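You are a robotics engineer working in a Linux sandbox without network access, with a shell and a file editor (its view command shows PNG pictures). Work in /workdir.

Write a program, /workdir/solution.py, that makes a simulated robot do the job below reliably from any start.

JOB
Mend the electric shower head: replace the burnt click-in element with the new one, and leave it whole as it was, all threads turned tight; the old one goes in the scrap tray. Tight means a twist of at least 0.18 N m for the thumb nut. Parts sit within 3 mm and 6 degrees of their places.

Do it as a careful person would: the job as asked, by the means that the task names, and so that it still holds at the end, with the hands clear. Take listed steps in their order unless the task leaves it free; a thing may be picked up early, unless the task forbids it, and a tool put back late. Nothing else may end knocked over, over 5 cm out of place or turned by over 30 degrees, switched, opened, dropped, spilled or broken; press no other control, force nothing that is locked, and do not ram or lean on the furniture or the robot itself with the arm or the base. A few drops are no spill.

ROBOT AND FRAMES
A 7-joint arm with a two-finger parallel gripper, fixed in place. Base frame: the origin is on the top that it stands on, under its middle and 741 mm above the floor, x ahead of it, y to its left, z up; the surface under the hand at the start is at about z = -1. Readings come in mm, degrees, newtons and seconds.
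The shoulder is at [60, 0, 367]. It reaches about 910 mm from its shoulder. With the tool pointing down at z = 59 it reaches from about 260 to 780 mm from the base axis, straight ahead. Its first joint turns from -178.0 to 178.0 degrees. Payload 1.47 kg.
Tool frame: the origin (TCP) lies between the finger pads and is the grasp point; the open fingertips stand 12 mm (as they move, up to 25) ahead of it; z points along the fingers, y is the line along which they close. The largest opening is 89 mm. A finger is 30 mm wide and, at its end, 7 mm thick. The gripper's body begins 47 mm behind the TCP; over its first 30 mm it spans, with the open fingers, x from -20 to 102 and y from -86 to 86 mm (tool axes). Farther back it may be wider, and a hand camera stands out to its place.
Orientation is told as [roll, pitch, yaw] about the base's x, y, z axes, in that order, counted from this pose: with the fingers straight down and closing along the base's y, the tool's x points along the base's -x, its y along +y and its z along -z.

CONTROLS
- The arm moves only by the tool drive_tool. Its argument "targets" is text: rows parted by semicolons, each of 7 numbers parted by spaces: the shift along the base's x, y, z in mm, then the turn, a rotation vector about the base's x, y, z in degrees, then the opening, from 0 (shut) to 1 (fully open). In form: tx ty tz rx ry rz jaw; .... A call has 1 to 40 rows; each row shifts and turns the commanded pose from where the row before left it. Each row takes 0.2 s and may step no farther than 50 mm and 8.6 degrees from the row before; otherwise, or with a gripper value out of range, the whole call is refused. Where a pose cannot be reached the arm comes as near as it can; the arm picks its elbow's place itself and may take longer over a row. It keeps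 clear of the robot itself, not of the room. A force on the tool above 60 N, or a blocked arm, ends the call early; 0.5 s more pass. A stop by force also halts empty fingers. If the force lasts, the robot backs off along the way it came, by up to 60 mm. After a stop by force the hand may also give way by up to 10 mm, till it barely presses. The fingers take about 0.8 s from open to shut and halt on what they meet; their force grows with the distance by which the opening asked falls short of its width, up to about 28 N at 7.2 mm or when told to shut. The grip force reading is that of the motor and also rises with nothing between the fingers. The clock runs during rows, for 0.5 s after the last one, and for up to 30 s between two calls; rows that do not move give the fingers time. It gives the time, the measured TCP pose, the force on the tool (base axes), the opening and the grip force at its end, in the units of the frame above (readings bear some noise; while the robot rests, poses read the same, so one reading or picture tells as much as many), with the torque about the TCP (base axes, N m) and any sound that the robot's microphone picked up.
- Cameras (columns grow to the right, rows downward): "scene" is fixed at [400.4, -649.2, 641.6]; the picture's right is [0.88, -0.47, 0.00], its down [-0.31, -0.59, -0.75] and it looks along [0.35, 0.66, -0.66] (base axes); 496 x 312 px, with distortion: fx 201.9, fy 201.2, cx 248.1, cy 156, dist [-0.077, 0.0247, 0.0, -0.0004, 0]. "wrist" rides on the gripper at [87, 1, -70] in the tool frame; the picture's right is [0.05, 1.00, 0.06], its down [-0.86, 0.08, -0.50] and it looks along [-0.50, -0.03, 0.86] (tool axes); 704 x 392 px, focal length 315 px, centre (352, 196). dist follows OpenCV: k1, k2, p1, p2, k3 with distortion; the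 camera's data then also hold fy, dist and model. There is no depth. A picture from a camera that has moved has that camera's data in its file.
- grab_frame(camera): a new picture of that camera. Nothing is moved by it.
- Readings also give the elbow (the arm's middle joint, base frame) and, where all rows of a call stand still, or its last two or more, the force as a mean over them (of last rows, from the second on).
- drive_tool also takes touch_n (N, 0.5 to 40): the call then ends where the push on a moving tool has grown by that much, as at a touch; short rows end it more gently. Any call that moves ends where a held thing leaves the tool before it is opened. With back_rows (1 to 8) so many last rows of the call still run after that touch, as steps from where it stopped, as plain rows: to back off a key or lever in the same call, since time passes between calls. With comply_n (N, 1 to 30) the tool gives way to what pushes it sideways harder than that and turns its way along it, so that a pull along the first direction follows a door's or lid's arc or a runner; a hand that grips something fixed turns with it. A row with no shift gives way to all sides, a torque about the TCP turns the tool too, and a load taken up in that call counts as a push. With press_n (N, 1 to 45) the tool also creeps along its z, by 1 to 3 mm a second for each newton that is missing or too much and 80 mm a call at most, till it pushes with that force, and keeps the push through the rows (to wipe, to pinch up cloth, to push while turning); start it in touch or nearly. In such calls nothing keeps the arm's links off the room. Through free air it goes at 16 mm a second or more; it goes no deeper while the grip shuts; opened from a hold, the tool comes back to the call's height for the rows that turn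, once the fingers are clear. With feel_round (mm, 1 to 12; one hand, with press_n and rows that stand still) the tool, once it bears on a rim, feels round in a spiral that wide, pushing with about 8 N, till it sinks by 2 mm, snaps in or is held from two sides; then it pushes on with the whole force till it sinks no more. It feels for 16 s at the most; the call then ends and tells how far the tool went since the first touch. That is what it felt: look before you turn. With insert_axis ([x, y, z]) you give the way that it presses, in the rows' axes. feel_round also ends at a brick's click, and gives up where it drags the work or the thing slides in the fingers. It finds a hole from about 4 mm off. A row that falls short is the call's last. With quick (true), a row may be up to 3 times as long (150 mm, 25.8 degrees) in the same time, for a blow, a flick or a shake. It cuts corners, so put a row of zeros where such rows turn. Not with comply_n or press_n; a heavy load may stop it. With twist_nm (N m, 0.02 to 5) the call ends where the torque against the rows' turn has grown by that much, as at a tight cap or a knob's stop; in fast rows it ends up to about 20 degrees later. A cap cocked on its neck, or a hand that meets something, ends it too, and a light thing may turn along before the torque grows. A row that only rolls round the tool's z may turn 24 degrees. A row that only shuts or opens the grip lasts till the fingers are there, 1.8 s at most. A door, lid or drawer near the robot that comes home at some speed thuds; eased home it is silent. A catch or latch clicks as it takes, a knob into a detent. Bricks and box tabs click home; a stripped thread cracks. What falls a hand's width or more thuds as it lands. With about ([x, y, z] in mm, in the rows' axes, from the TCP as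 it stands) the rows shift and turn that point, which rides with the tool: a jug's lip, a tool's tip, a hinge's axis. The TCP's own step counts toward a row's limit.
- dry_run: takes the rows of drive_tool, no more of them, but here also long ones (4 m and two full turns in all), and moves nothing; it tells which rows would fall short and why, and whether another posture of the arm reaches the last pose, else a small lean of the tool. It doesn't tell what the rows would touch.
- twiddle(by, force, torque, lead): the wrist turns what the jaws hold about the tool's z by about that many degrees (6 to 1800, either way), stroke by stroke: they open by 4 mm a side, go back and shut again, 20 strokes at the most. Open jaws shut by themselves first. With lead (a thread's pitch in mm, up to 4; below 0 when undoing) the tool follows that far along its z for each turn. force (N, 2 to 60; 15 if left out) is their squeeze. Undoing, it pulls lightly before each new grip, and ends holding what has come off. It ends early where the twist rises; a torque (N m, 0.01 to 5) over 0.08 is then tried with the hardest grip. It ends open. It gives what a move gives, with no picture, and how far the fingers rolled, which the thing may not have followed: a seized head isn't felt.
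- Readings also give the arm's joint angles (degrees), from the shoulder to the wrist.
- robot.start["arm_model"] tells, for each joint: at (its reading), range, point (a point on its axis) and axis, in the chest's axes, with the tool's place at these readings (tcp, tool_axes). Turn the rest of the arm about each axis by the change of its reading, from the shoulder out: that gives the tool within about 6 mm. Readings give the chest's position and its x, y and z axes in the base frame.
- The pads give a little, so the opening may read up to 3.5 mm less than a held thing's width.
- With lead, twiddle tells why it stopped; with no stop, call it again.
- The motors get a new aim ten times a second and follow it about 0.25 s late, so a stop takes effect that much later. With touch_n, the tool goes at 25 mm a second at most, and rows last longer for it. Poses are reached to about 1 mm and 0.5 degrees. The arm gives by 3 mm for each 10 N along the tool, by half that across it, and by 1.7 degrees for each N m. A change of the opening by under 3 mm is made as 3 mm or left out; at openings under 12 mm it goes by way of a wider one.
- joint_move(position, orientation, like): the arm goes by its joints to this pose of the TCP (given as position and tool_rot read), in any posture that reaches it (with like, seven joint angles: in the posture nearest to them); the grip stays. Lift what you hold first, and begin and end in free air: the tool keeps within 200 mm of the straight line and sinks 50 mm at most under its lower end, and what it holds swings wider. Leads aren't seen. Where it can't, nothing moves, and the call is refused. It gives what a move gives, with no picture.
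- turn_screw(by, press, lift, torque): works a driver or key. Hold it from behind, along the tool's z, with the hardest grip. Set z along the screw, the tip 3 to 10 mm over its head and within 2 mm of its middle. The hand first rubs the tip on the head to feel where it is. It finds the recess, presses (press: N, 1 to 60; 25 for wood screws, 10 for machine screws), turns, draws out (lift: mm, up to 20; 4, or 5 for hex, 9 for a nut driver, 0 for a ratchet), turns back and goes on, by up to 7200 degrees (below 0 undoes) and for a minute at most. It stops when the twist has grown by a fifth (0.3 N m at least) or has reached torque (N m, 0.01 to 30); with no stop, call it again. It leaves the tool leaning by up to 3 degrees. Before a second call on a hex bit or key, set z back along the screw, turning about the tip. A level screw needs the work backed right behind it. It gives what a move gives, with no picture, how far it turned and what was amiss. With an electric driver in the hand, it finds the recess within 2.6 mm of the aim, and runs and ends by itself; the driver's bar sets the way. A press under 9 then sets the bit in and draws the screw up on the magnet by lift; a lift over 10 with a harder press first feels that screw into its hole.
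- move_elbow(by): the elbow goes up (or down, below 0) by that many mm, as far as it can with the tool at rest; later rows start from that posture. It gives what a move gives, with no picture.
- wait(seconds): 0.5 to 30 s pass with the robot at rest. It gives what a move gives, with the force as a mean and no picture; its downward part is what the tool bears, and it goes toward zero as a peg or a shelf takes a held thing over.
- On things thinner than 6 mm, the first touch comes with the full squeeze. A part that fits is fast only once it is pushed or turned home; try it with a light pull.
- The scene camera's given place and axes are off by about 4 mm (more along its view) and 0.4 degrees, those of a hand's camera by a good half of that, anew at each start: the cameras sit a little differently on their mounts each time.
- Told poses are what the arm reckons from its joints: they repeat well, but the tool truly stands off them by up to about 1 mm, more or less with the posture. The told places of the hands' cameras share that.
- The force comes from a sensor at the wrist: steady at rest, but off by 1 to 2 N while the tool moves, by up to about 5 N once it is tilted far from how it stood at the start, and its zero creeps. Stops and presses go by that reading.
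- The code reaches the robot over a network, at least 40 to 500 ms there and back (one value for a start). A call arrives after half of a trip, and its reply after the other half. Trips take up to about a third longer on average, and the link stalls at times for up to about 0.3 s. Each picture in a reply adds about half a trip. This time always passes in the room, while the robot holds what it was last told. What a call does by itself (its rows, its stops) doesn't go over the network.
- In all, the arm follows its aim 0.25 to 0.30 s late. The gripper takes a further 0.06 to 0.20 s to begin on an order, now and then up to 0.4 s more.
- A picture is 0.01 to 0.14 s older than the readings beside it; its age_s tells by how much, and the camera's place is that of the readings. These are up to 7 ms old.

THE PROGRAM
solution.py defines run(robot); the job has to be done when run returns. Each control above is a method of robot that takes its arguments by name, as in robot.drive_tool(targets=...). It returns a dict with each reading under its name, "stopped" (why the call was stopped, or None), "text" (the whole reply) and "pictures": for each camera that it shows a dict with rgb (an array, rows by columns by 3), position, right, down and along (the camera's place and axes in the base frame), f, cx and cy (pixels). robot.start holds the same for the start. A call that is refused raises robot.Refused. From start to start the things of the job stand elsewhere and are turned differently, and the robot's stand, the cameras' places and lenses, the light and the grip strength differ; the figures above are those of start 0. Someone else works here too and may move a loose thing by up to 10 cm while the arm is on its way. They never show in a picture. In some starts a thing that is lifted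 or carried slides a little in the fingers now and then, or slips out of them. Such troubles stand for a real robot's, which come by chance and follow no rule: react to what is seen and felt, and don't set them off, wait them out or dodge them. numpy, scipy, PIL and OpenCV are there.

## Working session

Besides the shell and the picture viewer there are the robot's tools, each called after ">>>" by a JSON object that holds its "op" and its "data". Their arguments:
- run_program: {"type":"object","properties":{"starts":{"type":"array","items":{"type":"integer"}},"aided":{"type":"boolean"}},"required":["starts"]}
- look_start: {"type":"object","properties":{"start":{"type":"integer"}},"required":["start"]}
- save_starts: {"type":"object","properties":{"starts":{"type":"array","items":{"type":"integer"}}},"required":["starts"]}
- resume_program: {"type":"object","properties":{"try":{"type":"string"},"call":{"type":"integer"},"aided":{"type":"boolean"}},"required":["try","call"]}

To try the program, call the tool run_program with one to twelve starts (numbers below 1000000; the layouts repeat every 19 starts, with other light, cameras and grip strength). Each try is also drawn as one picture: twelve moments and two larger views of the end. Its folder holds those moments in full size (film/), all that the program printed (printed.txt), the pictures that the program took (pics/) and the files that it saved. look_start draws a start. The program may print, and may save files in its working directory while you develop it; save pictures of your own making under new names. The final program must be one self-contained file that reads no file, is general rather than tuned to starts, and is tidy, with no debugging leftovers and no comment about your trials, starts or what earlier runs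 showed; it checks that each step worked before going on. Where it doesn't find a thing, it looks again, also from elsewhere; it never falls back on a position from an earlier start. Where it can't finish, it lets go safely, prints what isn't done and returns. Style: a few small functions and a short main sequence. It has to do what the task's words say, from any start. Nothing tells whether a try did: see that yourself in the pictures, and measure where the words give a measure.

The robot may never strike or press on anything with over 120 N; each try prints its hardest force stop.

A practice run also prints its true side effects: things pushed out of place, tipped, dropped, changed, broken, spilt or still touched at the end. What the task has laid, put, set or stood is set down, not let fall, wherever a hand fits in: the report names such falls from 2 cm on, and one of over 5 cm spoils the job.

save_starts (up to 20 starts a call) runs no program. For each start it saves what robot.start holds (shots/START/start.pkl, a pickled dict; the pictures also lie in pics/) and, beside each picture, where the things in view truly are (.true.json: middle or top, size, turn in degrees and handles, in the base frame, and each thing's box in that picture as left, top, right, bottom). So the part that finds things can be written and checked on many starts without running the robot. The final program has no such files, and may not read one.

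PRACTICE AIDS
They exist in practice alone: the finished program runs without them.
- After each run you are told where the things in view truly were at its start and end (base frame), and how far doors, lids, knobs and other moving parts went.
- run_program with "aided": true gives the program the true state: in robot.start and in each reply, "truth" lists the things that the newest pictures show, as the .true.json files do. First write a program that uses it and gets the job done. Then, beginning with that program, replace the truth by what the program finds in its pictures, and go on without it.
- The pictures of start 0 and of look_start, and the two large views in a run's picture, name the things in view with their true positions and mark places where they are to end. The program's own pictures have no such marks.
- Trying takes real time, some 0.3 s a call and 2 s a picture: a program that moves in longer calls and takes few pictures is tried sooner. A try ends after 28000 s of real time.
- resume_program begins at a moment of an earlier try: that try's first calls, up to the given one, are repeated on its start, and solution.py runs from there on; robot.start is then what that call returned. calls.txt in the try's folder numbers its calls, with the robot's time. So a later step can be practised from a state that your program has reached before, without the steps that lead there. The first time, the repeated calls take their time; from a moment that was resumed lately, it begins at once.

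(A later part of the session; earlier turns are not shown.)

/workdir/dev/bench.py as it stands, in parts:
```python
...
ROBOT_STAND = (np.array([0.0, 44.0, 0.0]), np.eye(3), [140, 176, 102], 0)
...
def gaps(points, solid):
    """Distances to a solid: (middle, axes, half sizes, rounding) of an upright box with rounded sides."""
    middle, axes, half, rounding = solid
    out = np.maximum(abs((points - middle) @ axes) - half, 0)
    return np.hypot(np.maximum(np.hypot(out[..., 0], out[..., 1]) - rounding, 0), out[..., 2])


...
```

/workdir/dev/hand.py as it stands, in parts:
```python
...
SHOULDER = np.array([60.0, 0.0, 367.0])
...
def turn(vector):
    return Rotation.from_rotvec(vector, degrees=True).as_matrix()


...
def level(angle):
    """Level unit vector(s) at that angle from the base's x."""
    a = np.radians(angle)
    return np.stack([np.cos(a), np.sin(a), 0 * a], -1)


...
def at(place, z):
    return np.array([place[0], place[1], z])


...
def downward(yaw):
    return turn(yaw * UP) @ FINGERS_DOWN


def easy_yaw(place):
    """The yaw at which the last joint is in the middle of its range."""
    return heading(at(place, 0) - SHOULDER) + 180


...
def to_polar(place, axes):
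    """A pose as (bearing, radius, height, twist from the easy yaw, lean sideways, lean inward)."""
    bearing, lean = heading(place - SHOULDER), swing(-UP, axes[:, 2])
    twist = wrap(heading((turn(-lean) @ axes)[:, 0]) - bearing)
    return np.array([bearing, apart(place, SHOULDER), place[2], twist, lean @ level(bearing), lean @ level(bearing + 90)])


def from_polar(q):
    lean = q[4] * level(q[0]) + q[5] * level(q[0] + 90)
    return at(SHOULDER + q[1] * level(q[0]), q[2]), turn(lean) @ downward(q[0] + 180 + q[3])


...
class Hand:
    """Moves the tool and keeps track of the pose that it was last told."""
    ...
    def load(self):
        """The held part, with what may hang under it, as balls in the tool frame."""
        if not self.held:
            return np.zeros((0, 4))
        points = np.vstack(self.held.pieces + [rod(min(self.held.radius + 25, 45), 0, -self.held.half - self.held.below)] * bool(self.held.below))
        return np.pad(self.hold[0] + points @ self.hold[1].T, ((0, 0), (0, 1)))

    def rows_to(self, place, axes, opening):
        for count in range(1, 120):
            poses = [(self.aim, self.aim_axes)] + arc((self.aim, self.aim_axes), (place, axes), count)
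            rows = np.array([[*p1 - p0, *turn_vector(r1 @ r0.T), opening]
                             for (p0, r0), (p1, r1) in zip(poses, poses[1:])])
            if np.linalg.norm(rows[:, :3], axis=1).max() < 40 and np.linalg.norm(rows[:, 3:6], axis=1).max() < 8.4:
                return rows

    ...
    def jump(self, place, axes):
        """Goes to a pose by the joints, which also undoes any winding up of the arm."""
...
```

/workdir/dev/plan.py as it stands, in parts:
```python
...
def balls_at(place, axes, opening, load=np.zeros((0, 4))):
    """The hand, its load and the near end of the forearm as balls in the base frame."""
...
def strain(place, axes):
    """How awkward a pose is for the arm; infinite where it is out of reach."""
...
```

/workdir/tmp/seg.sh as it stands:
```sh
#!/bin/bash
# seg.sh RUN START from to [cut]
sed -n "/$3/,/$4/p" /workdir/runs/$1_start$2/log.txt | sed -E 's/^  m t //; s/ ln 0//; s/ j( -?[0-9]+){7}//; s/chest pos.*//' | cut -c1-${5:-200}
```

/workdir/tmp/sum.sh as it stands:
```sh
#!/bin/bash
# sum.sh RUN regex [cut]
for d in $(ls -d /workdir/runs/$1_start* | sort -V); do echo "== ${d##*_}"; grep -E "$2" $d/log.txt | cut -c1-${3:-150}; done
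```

```bash
cd /workdir
for k in 1 11; do grep -B5 -A8 "left the tool" runs/032_start$k/log.txt | sed -E 's/^  m t //; s/ d [-0-9. ]+tw/ tw/; s/ j( -?[0-9]+){7}//' | cut -c1-135; echo; done; tmp/sum.sh 032 "SHOT.*(over|parked)" 120 | awk '{s=$0; gsub(/.*\[/,"",s); gsub(/\]/,"",s); split(s,a," "); if (a[1]^2+a[2]^2+a[3]^2>5.5 || (a[7]>2 && a[7]<90) || /==/) print}'
```

```text
110.6 n 0 JUMP=0.3/0 p 560.5 76.8 63.8 tw -1 ln 60 F 0.3 0.0 0.0 Tz 0.01 w 88.8  
112.0 n 1  p 561.2 77.1 64.4 tw -1 ln 60 F 0.4 0.0 0.0 Tz 0.01 w 42.9  
SEEN 22 new element 0.80 [575.56  78.74   4.92] pin -172 from last 0.0 err [-0.44 -0.26 -0.08] yaw -172.0 tilt 94
114.8 n 10 touch=4 p 560.9 76.7 19.4 tw -1 ln 60 F 0.4 0.0 0.0 Tz 0.01 w 42.9  
116.6 n 1  p 560.8 76.6 19.4 tw -1 ln 60 F 0.1 0.2 0.1 Tz -0.03 w 24.4  
118.4 n 5  p 560.6 76.7 64.8 tw -1 ln 60 F 0.3 -0.2 -0.1 Tz 0.03 w 0.0 stopped in row 5: the held thing left the tool; the commanded po
MISSED the part slipped out of the fingers
119.4 n 1  p 560.6 76.8 64.8 tw -1 ln 60 F 0.2 0.1 0.0 Tz 0.0 w 15.8  
120.6 n 2  p 559.9 76.7 112.3 tw -1 ln 60 F 0.5 0.2 -0.1 Tz 0.0 w 15.8  
122.3 n 0 JUMP=0.7/0 p 551.6 70.5 113.6 tw 0 ln 35 F 0.5 0.4 0.1 Tz -0.03 w 15.8  
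124.0 n 0 JUMP=0.5/0 p 543.8 65.1 115.6 tw 1 ln 10 F 0.6 0.4 0.0 Tz -0.01 w 15.8  
125.5 n 1  p 543.0 66.1 114.3 tw 1 ln 10 F 0.1 0.0 -0.1 Tz 0.0 w 88.8  
SEEN 23 new element 0.19 [566.12  58.47   4.92] pin -88 from last 22.3 err [17.12 30.47 -1.08] yaw 64.0 tilt 95
127.8 n 0 JUMP=0.8/2 p 514.2 17.2 94.2 tw 1 ln 10 F 0.5 -0.6 0.3 Tz 0.01 w 88.8  

SEEN 16 new element 0.91 [468.23 -40.3   10.84] pin 148 from last 1.0 err [ 0.23 -0.3  -0.16] yaw 148.0 tilt 94
70.1 n 9 touch=4 p 464.6 -38.7 29.5 tw -26 ln 23 F 0.5 0.2 0.1 Tz 0.03 w 40.7  
71.6 n 1  p 464.3 -38.7 29.4 tw -27 ln 23 F 0.3 0.1 0.3 Tz 0.02 w 23.1  
73.2 n 5  p 464.9 -38.6 74.5 tw -26 ln 23 F 0.6 0.1 0.1 Tz 0.02 w 23.1  
drop cost new element 6.29
74.9 n 5  p 542.5 -185.3 45.2 tw 0 ln 23 F 0.7 0.3 0.0 Tz 0.02 w 0.0 stopped in row 5: the held thing left the tool; the commanded pose
MISSED the part slipped out of the fingers
76.2 n 1  p 542.5 -185.6 45.0 tw 1 ln 23 F 0.4 0.3 -0.1 Tz 0.02 w 16.0  
77.3 n 2  p 541.3 -185.1 92.8 tw 1 ln 23 F 0.0 0.3 -0.1 Tz 0.01 w 16.0  
79.3 n 0 JUMP=0.6/1 p 510.2 -189.9 93.2 tw 2 ln 10 F 0.6 0.1 -0.2 Tz -0.01 w 16.0  
80.7 n 1  p 509.8 -189.5 93.3 tw 2 ln 10 F 0.7 0.0 -0.1 Tz -0.01 w 88.8  
SEEN 17 new element 0.00 [ 530.1  -174.93   10.84] pin 95 from last 19.3 err [ 62.1  -55.93  -1.16] yaw 177.0 tilt 95
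83.2 n 0 JUMP=0.6/1 p 431.4 -124.4 89.2 tw 2 ln 10 F 0.3 -0.2 -0.2 Tz 0.0 w 88.8  
84.1 n 1  p 432.0 -123.4 77.2 tw 2 ln 10 F 0.1 0.2 -0.5 Tz -0.01 w 88.8  

== start0
SHOT 29 parked spray plate true-thought [ -5.61 -19.2   -0.05] yaw -13.0 tilt 0
SHOT 62 over spray plate true-thought [  4.74 -19.61   0.55] yaw 14.0 tilt 0
== start1
SHOT 26 parked new element true-thought [-1.03  8.06  1.29] yaw 41.0 tilt 95
== start3
SHOT 26 parked spray plate true-thought [-19.83   4.8    0.65] yaw -105.0 tilt 0
SHOT 63 over spray plate true-thought [-20.77  -1.14  -0.37] yaw -87.0 tilt 0
== start5
SHOT 23 parked new element true-thought [ 1.62 -1.97 -0.74] yaw -44.0 tilt 0
SHOT 26 parked thumb nut true-thought [ 2.3  -0.92  1.33] yaw -121.0 tilt 0
SHOT 29 parked spray plate true-thought [-13.67 -14.27   0.  ] yaw -44.0 tilt 0
SHOT 55 over strainer true-thought [ 0.98 -0.96  2.32] yaw -11.0 tilt 0
SHOT 63 over spray plate true-thought [ -3.54 -18.93   0.35] yaw -11.0 tilt 0
SHOT 75 parked thumb nut true-thought [1.44 1.23 1.5 ] yaw 33.0 tilt 0
SHOT 98 parked thumb nut true-thought [1.96 0.54 1.4 ] yaw 34.0 tilt 0
== start6
SHOT 29 parked spray plate true-thought [-17.97 -10.16   0.99] yaw -60.0 tilt 0
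== start11
SHOT 29 parked spray plate true-thought [ -9.41 -16.61  -0.27] yaw -30.0 tilt 0
SHOT 64 over spray plate true-thought [ -4.68 -18.27   0.38] yaw -15.0 tilt 0
== start12
SHOT 26 parked spray plate true-thought [ -9.92 -17.4    0.61] yaw -30.0 tilt 0
== start15
```

```bash
cd /workdir && tmp/seg.sh 032 0 "SHOT 66" "SHOT 67" 110 | sed -E 's/ d [-0-9. ]+tw/ tw/' | grep -v "n 11  p.*w 3[5-9]\|n 1  p.*tw 120"; tmp/seg.sh 032 0 "SHOT 78" "SHOT 80" 110 | sed -E 's/ d [-0-9. ]+tw/ tw/'; grep -h "twist=0.[23]" runs/032*/log.txt | sed -E 's/ j( -?[0-9]+){7}//'| cut -c1-130
```

```text
SHOT 66 over thumb nut true-thought [-0.84 -0.85 -0.58] yaw 157.0 tilt 0
754.3 n 6 touch=4 p 474.9 123.7 140.3 tw 120 F -0.1 -0.3 -0.2 Tz 0.01 w 24.8  
755.9 n 5 touch=4,compl=1.5 p 475.2 124.3 134.7 tw 120 F -0.2 -0.1 0.1 Tz 0.0 w 24.8 TOUCH 5: 
seated thumb nut 0.12
759.5 n 11 twist=0.12,press=3 p 474.9 125.7 134.1 tw -120 F -3.4 2.1 4.4 Tz 0.01 w 24.8  
760.7 n 2  p 475.1 124.3 133.9 tw -120 F -0.3 -0.1 -0.2 Tz 0.01 w 35.6  
768.2 n 11 twist=0.12,press=3 p 475.1 126.1 133.4 tw -120 ln 1 F 0.3 6.4 1.4 Tz 0.02 w 25.2  
769.3 n 2  p 474.4 122.8 132.1 tw -120 F 0.0 -0.1 -0.4 Tz 0.01 w 36.4  
776.4 n 11 twist=0.12 p 475.4 127.9 131.7 tw -120 ln 1 F 3.1 12.4 -0.2 Tz 0.02 w 24.8  
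777.2 n 1  p 475.4 127.9 131.7 tw -120 ln 1 F 5.4 13.6 -7.0 Tz 0.01 w 24.8  
778.3 n 2  p 474.6 120.1 131.9 tw -120 F -0.2 -0.2 -0.2 Tz 0.01 w 36.0  
785.4 n 11 twist=0.12 p 474.6 125.7 131.8 tw -120 F -1.5 4.6 1.9 Tz 0.02 w 24.8  
786.6 n 2  p 474.8 123.6 130.9 tw -120 F -0.2 0.0 -0.2 Tz 0.01 w 35.6  
793.8 n 11 twist=0.12 p 474.7 125.3 130.2 tw -120 F -1.2 3.6 0.0 Tz 0.03 w 25.2  
794.9 n 2  p 475.1 123.8 129.2 tw -120 F -0.3 0.0 -0.3 Tz 0.01 w 36.4  
802.0 n 11 twist=0.12 p 475.0 125.9 129.7 tw -120 F 0.5 4.7 0.1 Tz 0.01 w 24.8  
803.1 n 2  p 474.2 123.7 128.6 tw -120 F -0.7 -0.1 -0.2 Tz 0.0 w 36.0  
810.4 n 11 twist=0.12 p 474.6 125.4 128.6 tw -120 F -1.1 3.7 -0.2 Tz 0.02 w 24.8  
811.6 n 2  p 474.7 123.7 129.2 tw -120 F -0.5 -0.1 -0.2 Tz 0.01 w 35.2  
818.7 n 11 twist=0.12 p 474.8 125.4 129.4 tw -120 F -1.1 3.5 -0.4 Tz 0.02 w 25.2  
820.0 n 2  p 475.2 124.1 129.5 tw -120 F -0.4 0.0 -0.2 Tz 0.0 w 36.4  
827.2 n 11 twist=0.12 p 475.0 125.7 128.3 tw -120 F -0.3 3.5 -0.2 Tz 0.02 w 24.8  
828.6 n 2  p 475.4 124.4 128.4 tw -120 F -0.4 0.1 -0.2 Tz 0.01 w 36.0  
833.8 n 11 twist=0.12 p 475.1 123.8 127.8 tw 85 F 1.7 0.9 -0.3 Tz -0.22 w 24.8 TWIST 4: 
835.0 n 1  p 475.1 123.8 127.8 tw 85 F -0.3 0.2 -0.2 Tz 0.0 w 40.4  
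836.1 n 3  p 474.5 124.0 173.0 tw 85 F -0.4 -0.1 -0.3 Tz 0.0 w 40.4  
SHOT 67 snug thumb nut true-thought [ 0.45 -0.22  0.88] yaw 120.0 tilt 0
SHOT 78 snug thumb nut true-thought [ 0.86 -0.11  0.88] yaw -173.0 tilt 0
STEP tighten 1064.2
1065.1 n 1  p 365.8 238.2 188.2 tw 79 F -0.5 0.3 -0.3 Tz 0.01 w 40.4  
1066.8 n 0 JUMP=1.0/3 p 475.2 123.7 188.9 tw 40 F -0.4 0.5 -0.1 Tz 0.01 w 40.4  
1067.7 n 1  p 474.2 125.5 151.9 tw 40 F 0.0 0.3 -0.2 Tz 0.01 w 40.4  
1069.2 n 5 touch=4 p 474.3 124.6 126.8 tw 40 F -0.4 0.2 -0.1 Tz 0.01 w 40.4  
1070.4 n 1  p 474.2 124.6 126.9 tw 40 F -0.7 0.7 -0.2 Tz 0.1 w 25.2  
1075.1 n 40 twist=0.32 p 474.1 124.8 126.7 tw 17 F -1.6 0.7 0.4 Tz -0.13 w 25.2 TWIST 13 
1076.5 n 2  p 474.1 124.8 126.7 tw 17 F -0.3 0.2 -0.3 Tz 0.01 w 36.4  
1077.3 n 1  p 474.4 125.2 126.7 tw 41 F -0.3 0.2 -0.3 Tz 0.01 w 36.4  
1078.0 n 1  p 474.7 123.7 127.7 tw 41 F -0.3 0.4 -0.3 Tz 0.01 w 36.4  
1079.3 n 1  p 475.0 124.4 127.6 tw 41 F -0.4 0.2 -0.2 Tz 0.0 w 40.4  
1080.5 n 3  p 474.2 124.6 172.5 tw 41 F -0.4 0.2 -0.6 Tz 0.01 w 40.4  
SHOT 79 tight thumb nut true-thought [ 0.45 -0.22  0.88] yaw 98.0 tilt 0
STEP tighten 1080.5
1081.3 n 1  p 474.4 123.9 188.1 tw 41 F -0.4 0.1 -0.5 Tz 0.01 w 40.4  
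1082.6 n 0 JUMP=0.8/1 p 518.6 275.1 188.6 tw 40 F -0.3 0.0 -0.4 Tz 0.02 w 40.4  
1083.5 n 1  p 517.6 274.4 152.5 tw 40 F -0.4 0.3 -0.3 Tz 0.0 w 40.4  
1085.3 n 6 touch=4 p 518.3 274.1 127.3 tw 40 F -0.4 0.2 -0.3 Tz 0.01 w 40.4  
1086.4 n 1  p 517.7 274.2 127.1 tw 40 F -1.2 0.3 0.0 Tz -0.15 w 24.4  
1089.7 n 40 twist=0.32 p 517.7 274.2 126.9 tw 28 F -0.3 -0.7 0.5 Tz -0.13 w 24.4 TWIST 8: 
1091.1 n 2  p 517.7 274.2 126.8 tw 28 F -0.5 0.3 -0.4 Tz 0.0 w 35.6  
1091.8 n 1  p 517.7 274.2 126.8 tw 40 F -0.4 0.1 -0.4 Tz 0.0 w 35.6  
1092.6 n 1  p 517.7 274.5 127.9 tw 40 F -0.4 0.1 -0.3 Tz 0.01 w 35.6  
1093.5 n 1  p 517.7 274.5 127.8 tw 40 F -0.5 0.0 -0.3 Tz 0.01 w 39.6  
1094.7 n 3  p 517.9 274.4 172.6 tw 40 F -0.4 0.3 -0.5 Tz 0.0 w 39.6  
SHOT 80 tight thumb nut true-thought [-0.11 -0.55  0.88] yaw 134.0 tilt 0
  m t 1075.1 n 40 twist=0.32 p 474.1 124.8 126.7 d 0.0 0.0 0.0 tw 17 ln 0 F -1.6 0.7 0.4 Tz -0.13 w 25.2 TWIST 13 
  m t 1089.7 n 40 twist=0.32 p 517.7 274.2 126.9 d 0.0 0.0 0.0 tw 28 ln 0 F -0.3 -0.7 0.5 Tz -0.13 w 24.4 TWIST 8: 
  m t 1103.8 n 40 twist=0.32 p 366.9 236.7 127.7 d 0.0 0.0 0.0 tw 30 ln 0 F 0.2 -0.4 0.2 Tz -0.09 w 24.8 TWIST 6: 
  m t 1064.6 n 40 twist=0.32 p 414.9 1.5 125.4 d 0.0 0.0 0.0 tw 23 ln 0 F 0.5 0.1 0.4 Tz -0.2 w 24.8 TWIST 10 
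  m t 1080.0 n 40 twist=0.32 p 522.7 110.7 125.3 d 0.0 0.0 0.0 tw 28 ln 0 F -0.5 1.7 0.2 Tz -0.19 w 24.8 TWIST 7: 
  m t 1096.0 n 40 twist=0.32 p 373.7 149.3 125.7 d 0.0 0.0 0.0 tw 25 ln 0 F 0.1 0.9 0.3 Tz -0.03 w 24.8 TWIST 9: 
  m t 1141.6 n 40 twist=0.32 p 124.6 -399.3 124.6 d 0.0 0.0 0.0 tw 22 ln 0 F -0.9 2.1 0.1 Tz -0.14 w 26.8 TWIST 10 
  m t 1157.7 n 40 twist=0.32 p 272.7 -473.3 124.9 d 0.0 0.0 0.0 tw 31 ln 0 F 0.0 2.6 0.2 Tz -0.09 w 26.8 TWIST 5: 
  m t 1171.0 n 40 twist=0.32 p 262.7 -308.1 124.4 d 0.0 0.0 0.0 tw 39 ln 0 F -0.7 1.8 0.0 Tz -0.13 w 26.5 TWIST 3: 
```

```bash
cd /workdir && cat > dev/e6.py <<'EOF'

@safely
def run(robot):
    hand = Hand(robot); rng=np.random.default_rng(int(abs(hand.place[0])*10)); out=[]
    for bearing in (-110,-85,-60,-35,0,35,60,85,110):
        p,a=from_polar(np.array([bearing,400,400,0,0,0.])); hand.jump(p,a)
        n=0
        while n<60:
            lean=rng.choice([0,0,0,-10,-26,-45,-60,20,35]); tw=rng.uniform(-125,125)
            place=at(SHOULDER+rng.uniform(170,520)*level(bearing+rng.uniform(-15,15)),rng.choice([30,60,rng.uniform(30,330)]))
            axes=turn(-lean*level(easy_yaw(place)+tw+90))@downward(easy_yaw(place)+tw)
            c,r=balls_at(place,axes,40); room=(gaps(c,ROBOT_STAND)-r).min()
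            if strain(place,axes)>3 or room<1: continue
            n+=1
            rows=hand.rows_to(at(place,max(place[2],260)),axes,40)
            rows=np.vstack([rows,[[0,0,(place[2]-max(place[2],260))/6,0,0,0,40]]*6])[:40]
            t=robot.dry_run(targets="; ".join(" ".join(f"{v:.3f}" for v in (*r[:6],.45)) for r in rows))['text']
            out.append((to_polar(place,axes),lean,room,strain(place,axes),len(rows),t))
    pickle.dump(out,open('dry.pkl','wb'))
EOF
cd dev; cat hand.py view.py head.py bench.py parts.py plan.py dbg.py e6.py > ../solution.py; grep -h "robot's bod" ../runs/032*/log.txt | cut -c100-300
```

```text
 -14 56 139 -21 66 -50 out of reach, approached as far as the arm can: row 20 (row 20: the arm would meet the robot's body; short by 8.0 mm and 3.0 degre 
170 -9 2 -30 out of reach, approached as far as the arm can: row 1 (row 1: the arm would meet the robot's body; short by 10.0 mm and 0.0 degree 
```

>>> {"op": "run_program", "data": {"starts": [5,9], "aided": true}}

```text
start 5: the program ran to its end; ended at 253 s after 550 calls; force stops 0; side effects: none; picture: runs/033_start5/film.png
truly, at the start (base frame, mm): spray plate middle [518.0, -40.0, 104.0], turned -11.0 degrees; new element middle [660.0, -51.0, 4.0], turned 66.0 degrees; thumb nut middle [504.0, -109.0, 100.0], turned -17.0 degrees; thumb nut middle [606.0, 8.0, 99.0], turned -11.0 degrees; thumb nut middle [454.0, 37.0, 100.0], turned -127.0 degrees; scrap tray top [308.0, 33.0, -5.0], turned 27.0 degrees; leaflet middle [531.0, 269.0, 115.0], turned -7.0 degrees
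truly, at the end (base frame, mm): spray plate middle [518.0, -40.0, 104.0], turned -11.0 degrees; new element middle [660.0, -51.0, 4.0], turned 66.0 degrees; thumb nut middle [504.0, -109.0, 100.0], turned -17.0 degrees; thumb nut middle [606.0, 8.0, 99.0], turned -11.0 degrees; thumb nut middle [454.0, 37.0, 100.0], turned -127.0 degrees; scrap tray top [308.0, 33.0, -5.0], turned 27.0 degrees

start 9: the program ran to its end; ended at 187 s after 550 calls; force stops 0; side effects: none; picture: runs/033_start9/film.png
truly, at the start (base frame, mm): spray plate middle [523.0, 69.0, 110.0], turned -12.0 degrees; new element middle [706.0, 186.0, 11.0], turned 133.0 degrees; thumb nut middle [509.0, 1.0, 106.0], turned 26.0 degrees; thumb nut middle [610.0, 116.0, 106.0], turned -63.0 degrees; thumb nut middle [460.0, 146.0, 105.0], turned -12.0 degrees; scrap tray top [345.0, 117.0, 2.0], turned -2.0 degrees; scrap tray middle [345.0, 117.0, 13.0], turned -2.0 degrees
truly, at the end (base frame, mm): spray plate middle [523.0, 69.0, 110.0], turned -12.0 degrees; new element middle [706.0, 186.0, 11.0], turned 133.0 degrees; thumb nut middle [509.0, 1.0, 106.0], turned 26.0 degrees; thumb nut middle [610.0, 116.0, 106.0], turned -63.0 degrees; thumb nut middle [460.0, 146.0, 105.0], turned -12.0 degrees; scrap tray top [345.0, 117.0, 2.0], turned -2.0 degrees
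```

```bash
cd /workdir && tail -qn2 runs/033*/log.txt | cut -c1-200; python - <<'EOF'
import pickle,glob,re,numpy as np,collections
np.set_printoptions(suppress=True,precision=0,linewidth=170)
O=[o for f in glob.glob('/workdir/runs/033*/dry.pkl') for o in pickle.load(open(f,'rb'))]
C=collections.Counter(re.sub(r'[-\d.]+(, )?','',o[-1])[:170] for o in O)
for k,v in C.most_common(8): print(v,k)
EOF
```

```text
  m t 199.3 n 0 JUMP=1.0/3 p 94.5 397.6 399.7 d 0.0 0.0 0.0 tw -0 ln 0 F 0.1 0.1 0.2 Tz 0.01 w 88.7 j 82 -16 2 121 1 74 -1  
  m t 227.3 n 0 JUMP=0.9/3 p -76.1 376.1 399.5 d 0.0 0.0 0.0 tw 0 ln 0 F -0.2 0.9 0.3 Tz 0.0 w 88.7 j 107 -15 3 121 1 74 -1  
  m t 147.5 n 0 JUMP=0.5/3 p 94.5 398.2 400.1 d 0.0 0.0 0.0 tw -0 ln 0 F 0.1 -0.2 -0.3 Tz 0.01 w 88.8 j 82 -15 3 121 0 75 0  
  m t 168.0 n 0 JUMP=1.0/3 p -76.0 376.5 399.9 d 0.0 0.0 0.0 tw -0 ln 0 F 0.3 -0.5 -0.3 Tz 0.01 w 88.8 j 107 -15 3 121 1 75 0  
1026 every row is in reach
31 would fall short: row  (row : the arm would meet the robot's body; short by  mm and  degrees; another posture of the arm reaches the last pose)
21 would fall short: row  (row : the arm would meet the robot's body; short by  mm and  degrees; no clear posture reaches the last pose from here; it does with the tool turn
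2 would fall short: row  (row : the arm would meet the robot's body; short by  mm and  degrees; no clear posture reaches the last pose from here)
```

```bash
cd /workdir && cat dev/build.sh && wc -l dev/*.py && cat dev/hand.py
```

```text
#!/bin/sh
# build.sh [UNTIL]
cd /workdir/dev; (cat hand.py view.py head.py bench.py parts.py plan.py dbg.py; [ -n "$1" ] && echo "UNTIL='$1'"; cat job.py) > ../solution.py; python -m py_compile ../solution.py; python -m pyflakes ../solution.py 2>/dev/null; wc -l ../solution.py
   91 dev/bench.py
   34 dev/dbg.py
   34 dev/e1.py
   10 dev/e2.py
   17 dev/e3.py
   85 dev/e4.py
   21 dev/e5.py
   19 dev/e6.py
  271 dev/hand.py
  135 dev/head.py
  304 dev/job.py
   62 dev/lib0.py
  160 dev/parts.py
  183 dev/plan.py
   89 dev/view.py
 1515 total
from collections import namedtuple
from contextlib import suppress
from functools import lru_cache
from itertools import product

import cv2
import numpy as np
from scipy import ndimage, optimize
from scipy.spatial import cKDTree
from scipy.spatial.transform import Rotation

UP = np.array([0.0, 0.0, 1.0])
SHOULDER = np.array([60.0, 0.0, 367.0])
FINGERS_DOWN = np.diag([-1.0, 1.0, -1.0])
FULL_OPENING = 88.8

Grip = namedtuple("Grip", "place axes width opening way")


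class Trouble(Exception):
    """A step did not work."""


class Stuck(Trouble):
    """The arm can't follow in its present posture."""


class Missed(Trouble):
    """A part is not where, or not as, it was thought to be; the step can be tried again."""


def turn(vector):
    return Rotation.from_rotvec(vector, degrees=True).as_matrix()


def turn_vector(matrix):
    return Rotation.from_matrix(matrix).as_rotvec(degrees=True)


def wrap(angle, period=360.0):
    return (angle + period / 2) % period - period / 2


def level(angle):
    """Level unit vector(s) at that angle from the base's x."""
    a = np.radians(angle)
    return np.stack([np.cos(a), np.sin(a), 0 * a], -1)


def heading(vector):
    return np.degrees(np.arctan2(vector[1], vector[0]))


def unit(vector):
    return vector / np.linalg.norm(vector, axis=-1, keepdims=True)


def at(place, z):
    return np.array([place[0], place[1], z])


def apart(a, b):
    return np.hypot(a[0] - b[0], a[1] - b[1])


def swing(a, b):
    """The shortest rotation vector that takes direction a to b."""
    cross = np.cross(a, b)
    size = np.linalg.norm(cross)
    return cross / max(size, 1e-9) * np.degrees(np.arctan2(size, a @ b))


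def downward(yaw):
    return turn(yaw * UP) @ FINGERS_DOWN


def easy_yaw(place):
    """The yaw at which the last joint is in the middle of its range."""
    return heading(at(place, 0) - SHOULDER) + 180


def tip_length(opening):
    """How far the fingertips stand ahead of the TCP."""
    return np.interp(opening, [0, 10, 25, 40, 55, 70, 89], [24.6, 25.2, 25.5, 24.7, 22.6, 19.1, 13.0])


def to_polar(place, axes):
    """A pose as (bearing, radius, height, twist from the easy yaw, lean sideways, lean inward)."""
    bearing, lean = heading(place - SHOULDER), swing(-UP, axes[:, 2])
    twist = wrap(heading((turn(-lean) @ axes)[:, 0]) - bearing)
    return np.array([bearing, apart(place, SHOULDER), place[2], twist, lean @ level(bearing), lean @ level(bearing + 90)])


def from_polar(q):
    lean = q[4] * level(q[0]) + q[5] * level(q[0] + 90)
    return at(SHOULDER + q[1] * level(q[0]), q[2]), turn(lean) @ downward(q[0] + 180 + q[3])


def arc(start, end, count):
    """The `count` poses that lead from one pose to another, round the robot."""
    return [from_polar(q) for q in np.linspace(to_polar(*start), to_polar(*end), count + 1)[1:]]


class Arm:
    """The chain of joints, by the robot's own model of it."""

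    def __init__(self, start):
        self.model, self.chest = start["arm_model"], np.array(start["chest position"])

    def pose(self, joints):
        place, axes = np.array(self.model["tcp"]), np.transpose(self.model["tool_axes"])
        turns = turn((joints - self.model["at"])[:, None] * self.model["axis"])
        for point, rotation in zip(self.model["point"][::-1], turns[::-1]):
            place, axes = point + rotation @ (place - point), rotation @ axes
        return self.chest + place, axes

    def posture(self, place, axes, like=None):
        """Joint angles for a pose: near `like`, or else with the elbow up and the wrist unwound."""
        def misses(joints):
            there, turned = self.pose(joints)
            return np.r_[there - place, 5 * turn_vector(turned @ axes.T), 0.02 * (joints - like)]

        if like is None:
            bearing, _, _, twist, _, lean = to_polar(place, axes)
            like = [bearing - twist / 7, 20, twist / 7, 120, 0, 35 + lean, -twist]
        return optimize.least_squares(misses, like, ftol=1e-4).x


class Hand:
    """Moves the tool and keeps track of the pose that it was last told."""

    def __init__(self, robot):
        self.robot, self.arm, self.now = robot, Arm(robot.start), robot.start
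        self.aim, self.aim_axes = self.place, self.axes
        self.opening = self.width
        self.mount = np.zeros(6)
        self.held, self.hold, self.heard = None, None, ""
        camera = robot.grab_frame(camera="wrist")["pictures"]["wrist"]
        self.eye = self.axes.T @ (camera["position"] - self.place)
        self.gaze = self.axes.T @ unit(camera["along"] - 0.08 * camera["down"])

    place = property(lambda self: np.array(self.now["position"], float))
    force = property(lambda self: np.array(self.now.get("mean force", self.now["wrist_force"]), float))
    torque = property(lambda self: np.array(self.now["wrist_torque"], float))
    width = property(lambda self: self.now["width"])
    joints = property(lambda self: self.now["joint angles"])

    @property
    def axes(self):
        return Rotation.from_euler("xyz", self.now["tool_rot"], degrees=True).as_matrix() @ FINGERS_DOWN

    def drive(self, rows, **options):
        """Runs rows of (shift, turn, opening in mm); returns why they were stopped, if they were."""
        rows = np.round(np.array(rows, float), 3)
        text = "; ".join(" ".join(f"{v:.3f}" for v in (*r[:6], np.clip(r[6] / FULL_OPENING, 0, 1))) for r in rows)
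        self.now = self.robot.drive_tool(targets=text, **options)
        self.opening = rows[-1, 6]
        shift = rows[:, :3].sum(0)
        stopped = self.now["stopped"] or ("out of reach" if "out of reach" in self.now["text"] else None)
        if stopped and "touch_n" in options and not rows[:, 3:6].any() and "row's line" in stopped:
            self.aim = self.aim + unit(shift) * (unit(shift) @ (self.place - self.aim))
        elif stopped or "press_n" in options or "comply_n" in options:
            self.aim, self.aim_axes = self.place - (0 if stopped else 0.3 * self.force[2] * UP), self.axes
        else:
            self.aim = self.aim + shift
            for row in rows:
                self.aim_axes = turn(row[3:6]) @ self.aim_axes
        MOVED(self, rows, options)
        self.listen()
        return stopped

    def listen(self):
        self.heard += self.now.get("heard", "")
        if "left the tool" in self.now["text"]:
            raise Missed("the part slipped out of the fingers")

    def still(self, opening=None):
        return [0, 0, 0, 0, 0, 0, self.opening if opening is None else opening]

    def grip(self, opening):
        self.drive([self.still(opening)])

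    def line(self, place, step=20.0, **options):
        """A straight move that keeps the tool's axes."""
        shift = place - self.aim
        n = int(np.clip(np.ceil(np.linalg.norm(shift) / step), 1, 40))
        return self.drive([[*shift / n, 0, 0, 0, self.opening]] * n, **options)

    def rise(self, by, step=20.0, **options):
        return self.line(self.aim + by * UP, step, **options)

    def ease(self):
        """Stops pushing or pulling."""
        self.line(at(self.aim, self.place[2]))

    def take(self, part):
        """Notes how the part sits between the fingers."""
        self.held, self.hold = part, ((part.middle - self.place) @ self.axes * [1, 0, 1], self.axes.T @ part.frame)

    def release(self, spare=16):
        """Opens the fingers, and notes where that leaves the part."""
        if self.held:
            self.held.middle, self.held.frame = self.place + self.axes @ self.hold[0], self.axes @ self.hold[1]
        self.held = None
        self.grip(self.width + spare)

    def pose_for(self, middle, frame):
        """The tool pose that brings the held part to this one."""
        axes = frame @ self.hold[1].T
        return middle - axes @ self.hold[0], axes

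    def load(self):
        """The held part, with what may hang under it, as balls in the tool frame."""
        if not self.held:
            return np.zeros((0, 4))
        points = np.vstack(self.held.pieces + [rod(min(self.held.radius + 25, 45), 0, -self.held.half - self.held.below)] * bool(self.held.below))
        return np.pad(self.hold[0] + points @ self.hold[1].T, ((0, 0), (0, 1)))

    def rows_to(self, place, axes, opening):
        for count in range(1, 120):
            poses = [(self.aim, self.aim_axes)] + arc((self.aim, self.aim_axes), (place, axes), count)
            rows = np.array([[*p1 - p0, *turn_vector(r1 @ r0.T), opening]
                             for (p0, r0), (p1, r1) in zip(poses, poses[1:])])
            if np.linalg.norm(rows[:, :3], axis=1).max() < 40 and np.linalg.norm(rows[:, 3:6], axis=1).max() < 8.4:
                return rows

    def go(self, place, axes=None, opening=None):
        """A move through free air, on an arc round the robot."""
        axes = self.aim_axes if axes is None else axes
        rows = self.rows_to(np.array(place, float), axes, self.opening if opening is None else opening)
        for first in range(0, len(rows), 40):
            stopped = self.drive(rows[first:first + 40])
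            if stopped:
                raise (Stuck if "reach" in stopped else Trouble)(stopped)
        miss = self.place - self.aim
        share = 1.0 if np.linalg.norm(miss) > 1.5 else 0.2
        self.aim = self.aim + share * miss
        miss = turn_vector(self.axes @ self.aim_axes.T)
        self.aim_axes = turn(miss * (1.0 if np.linalg.norm(miss) > 0.7 else 0.2)) @ self.aim_axes

    def jump(self, place, axes):
        """Goes to a pose by the joints, which also undoes any winding up of the arm."""
        angles = Rotation.from_matrix(axes @ FINGERS_DOWN).as_euler("xyz", degrees=True)
        try:
            self.now = self.robot.joint_move(position=place.tolist(), orientation=angles.tolist(),
                                             like=self.arm.posture(place, axes).tolist())
        except self.robot.Refused:
            LOG("REFUSED")
            return self.go(place, axes)
        self.aim, self.aim_axes = self.place, self.axes
        MOVED(self, [], {'JUMP': "%.1f/%.0f" % (np.linalg.norm(place - self.place), abs(self.arm.posture(place, axes) - self.joints).max())})
        self.listen()
        if self.now["stopped"]:
            raise Trouble(self.now["stopped"])


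    def view(self, tag=""):
        reply = self.robot.grab_frame(camera="wrist")
        SAVE(self, reply, tag, self.mount)
        return View(reply["pictures"]["wrist"], (self.place, self.axes), self.width, self.mount)

    def viewpoint(self, target, distance, pitch=0.0, twist=0.0):
        """The tool pose from which the camera sees `target`; at a pitch of 30 it looks straight down."""
        yaw = easy_yaw(target) + twist
        axes = turn(pitch * level(yaw + 90)) @ downward(yaw)
        return target - axes @ (self.eye + distance * self.gaze), axes

    def overhead(self, target, height):
        radius = apart(target, SHOULDER)
        short = radius - np.clip(radius, 400, 740)
        return self.viewpoint(target, np.hypot(short, height), 26 + np.degrees(np.arctan2(short, height)))
```

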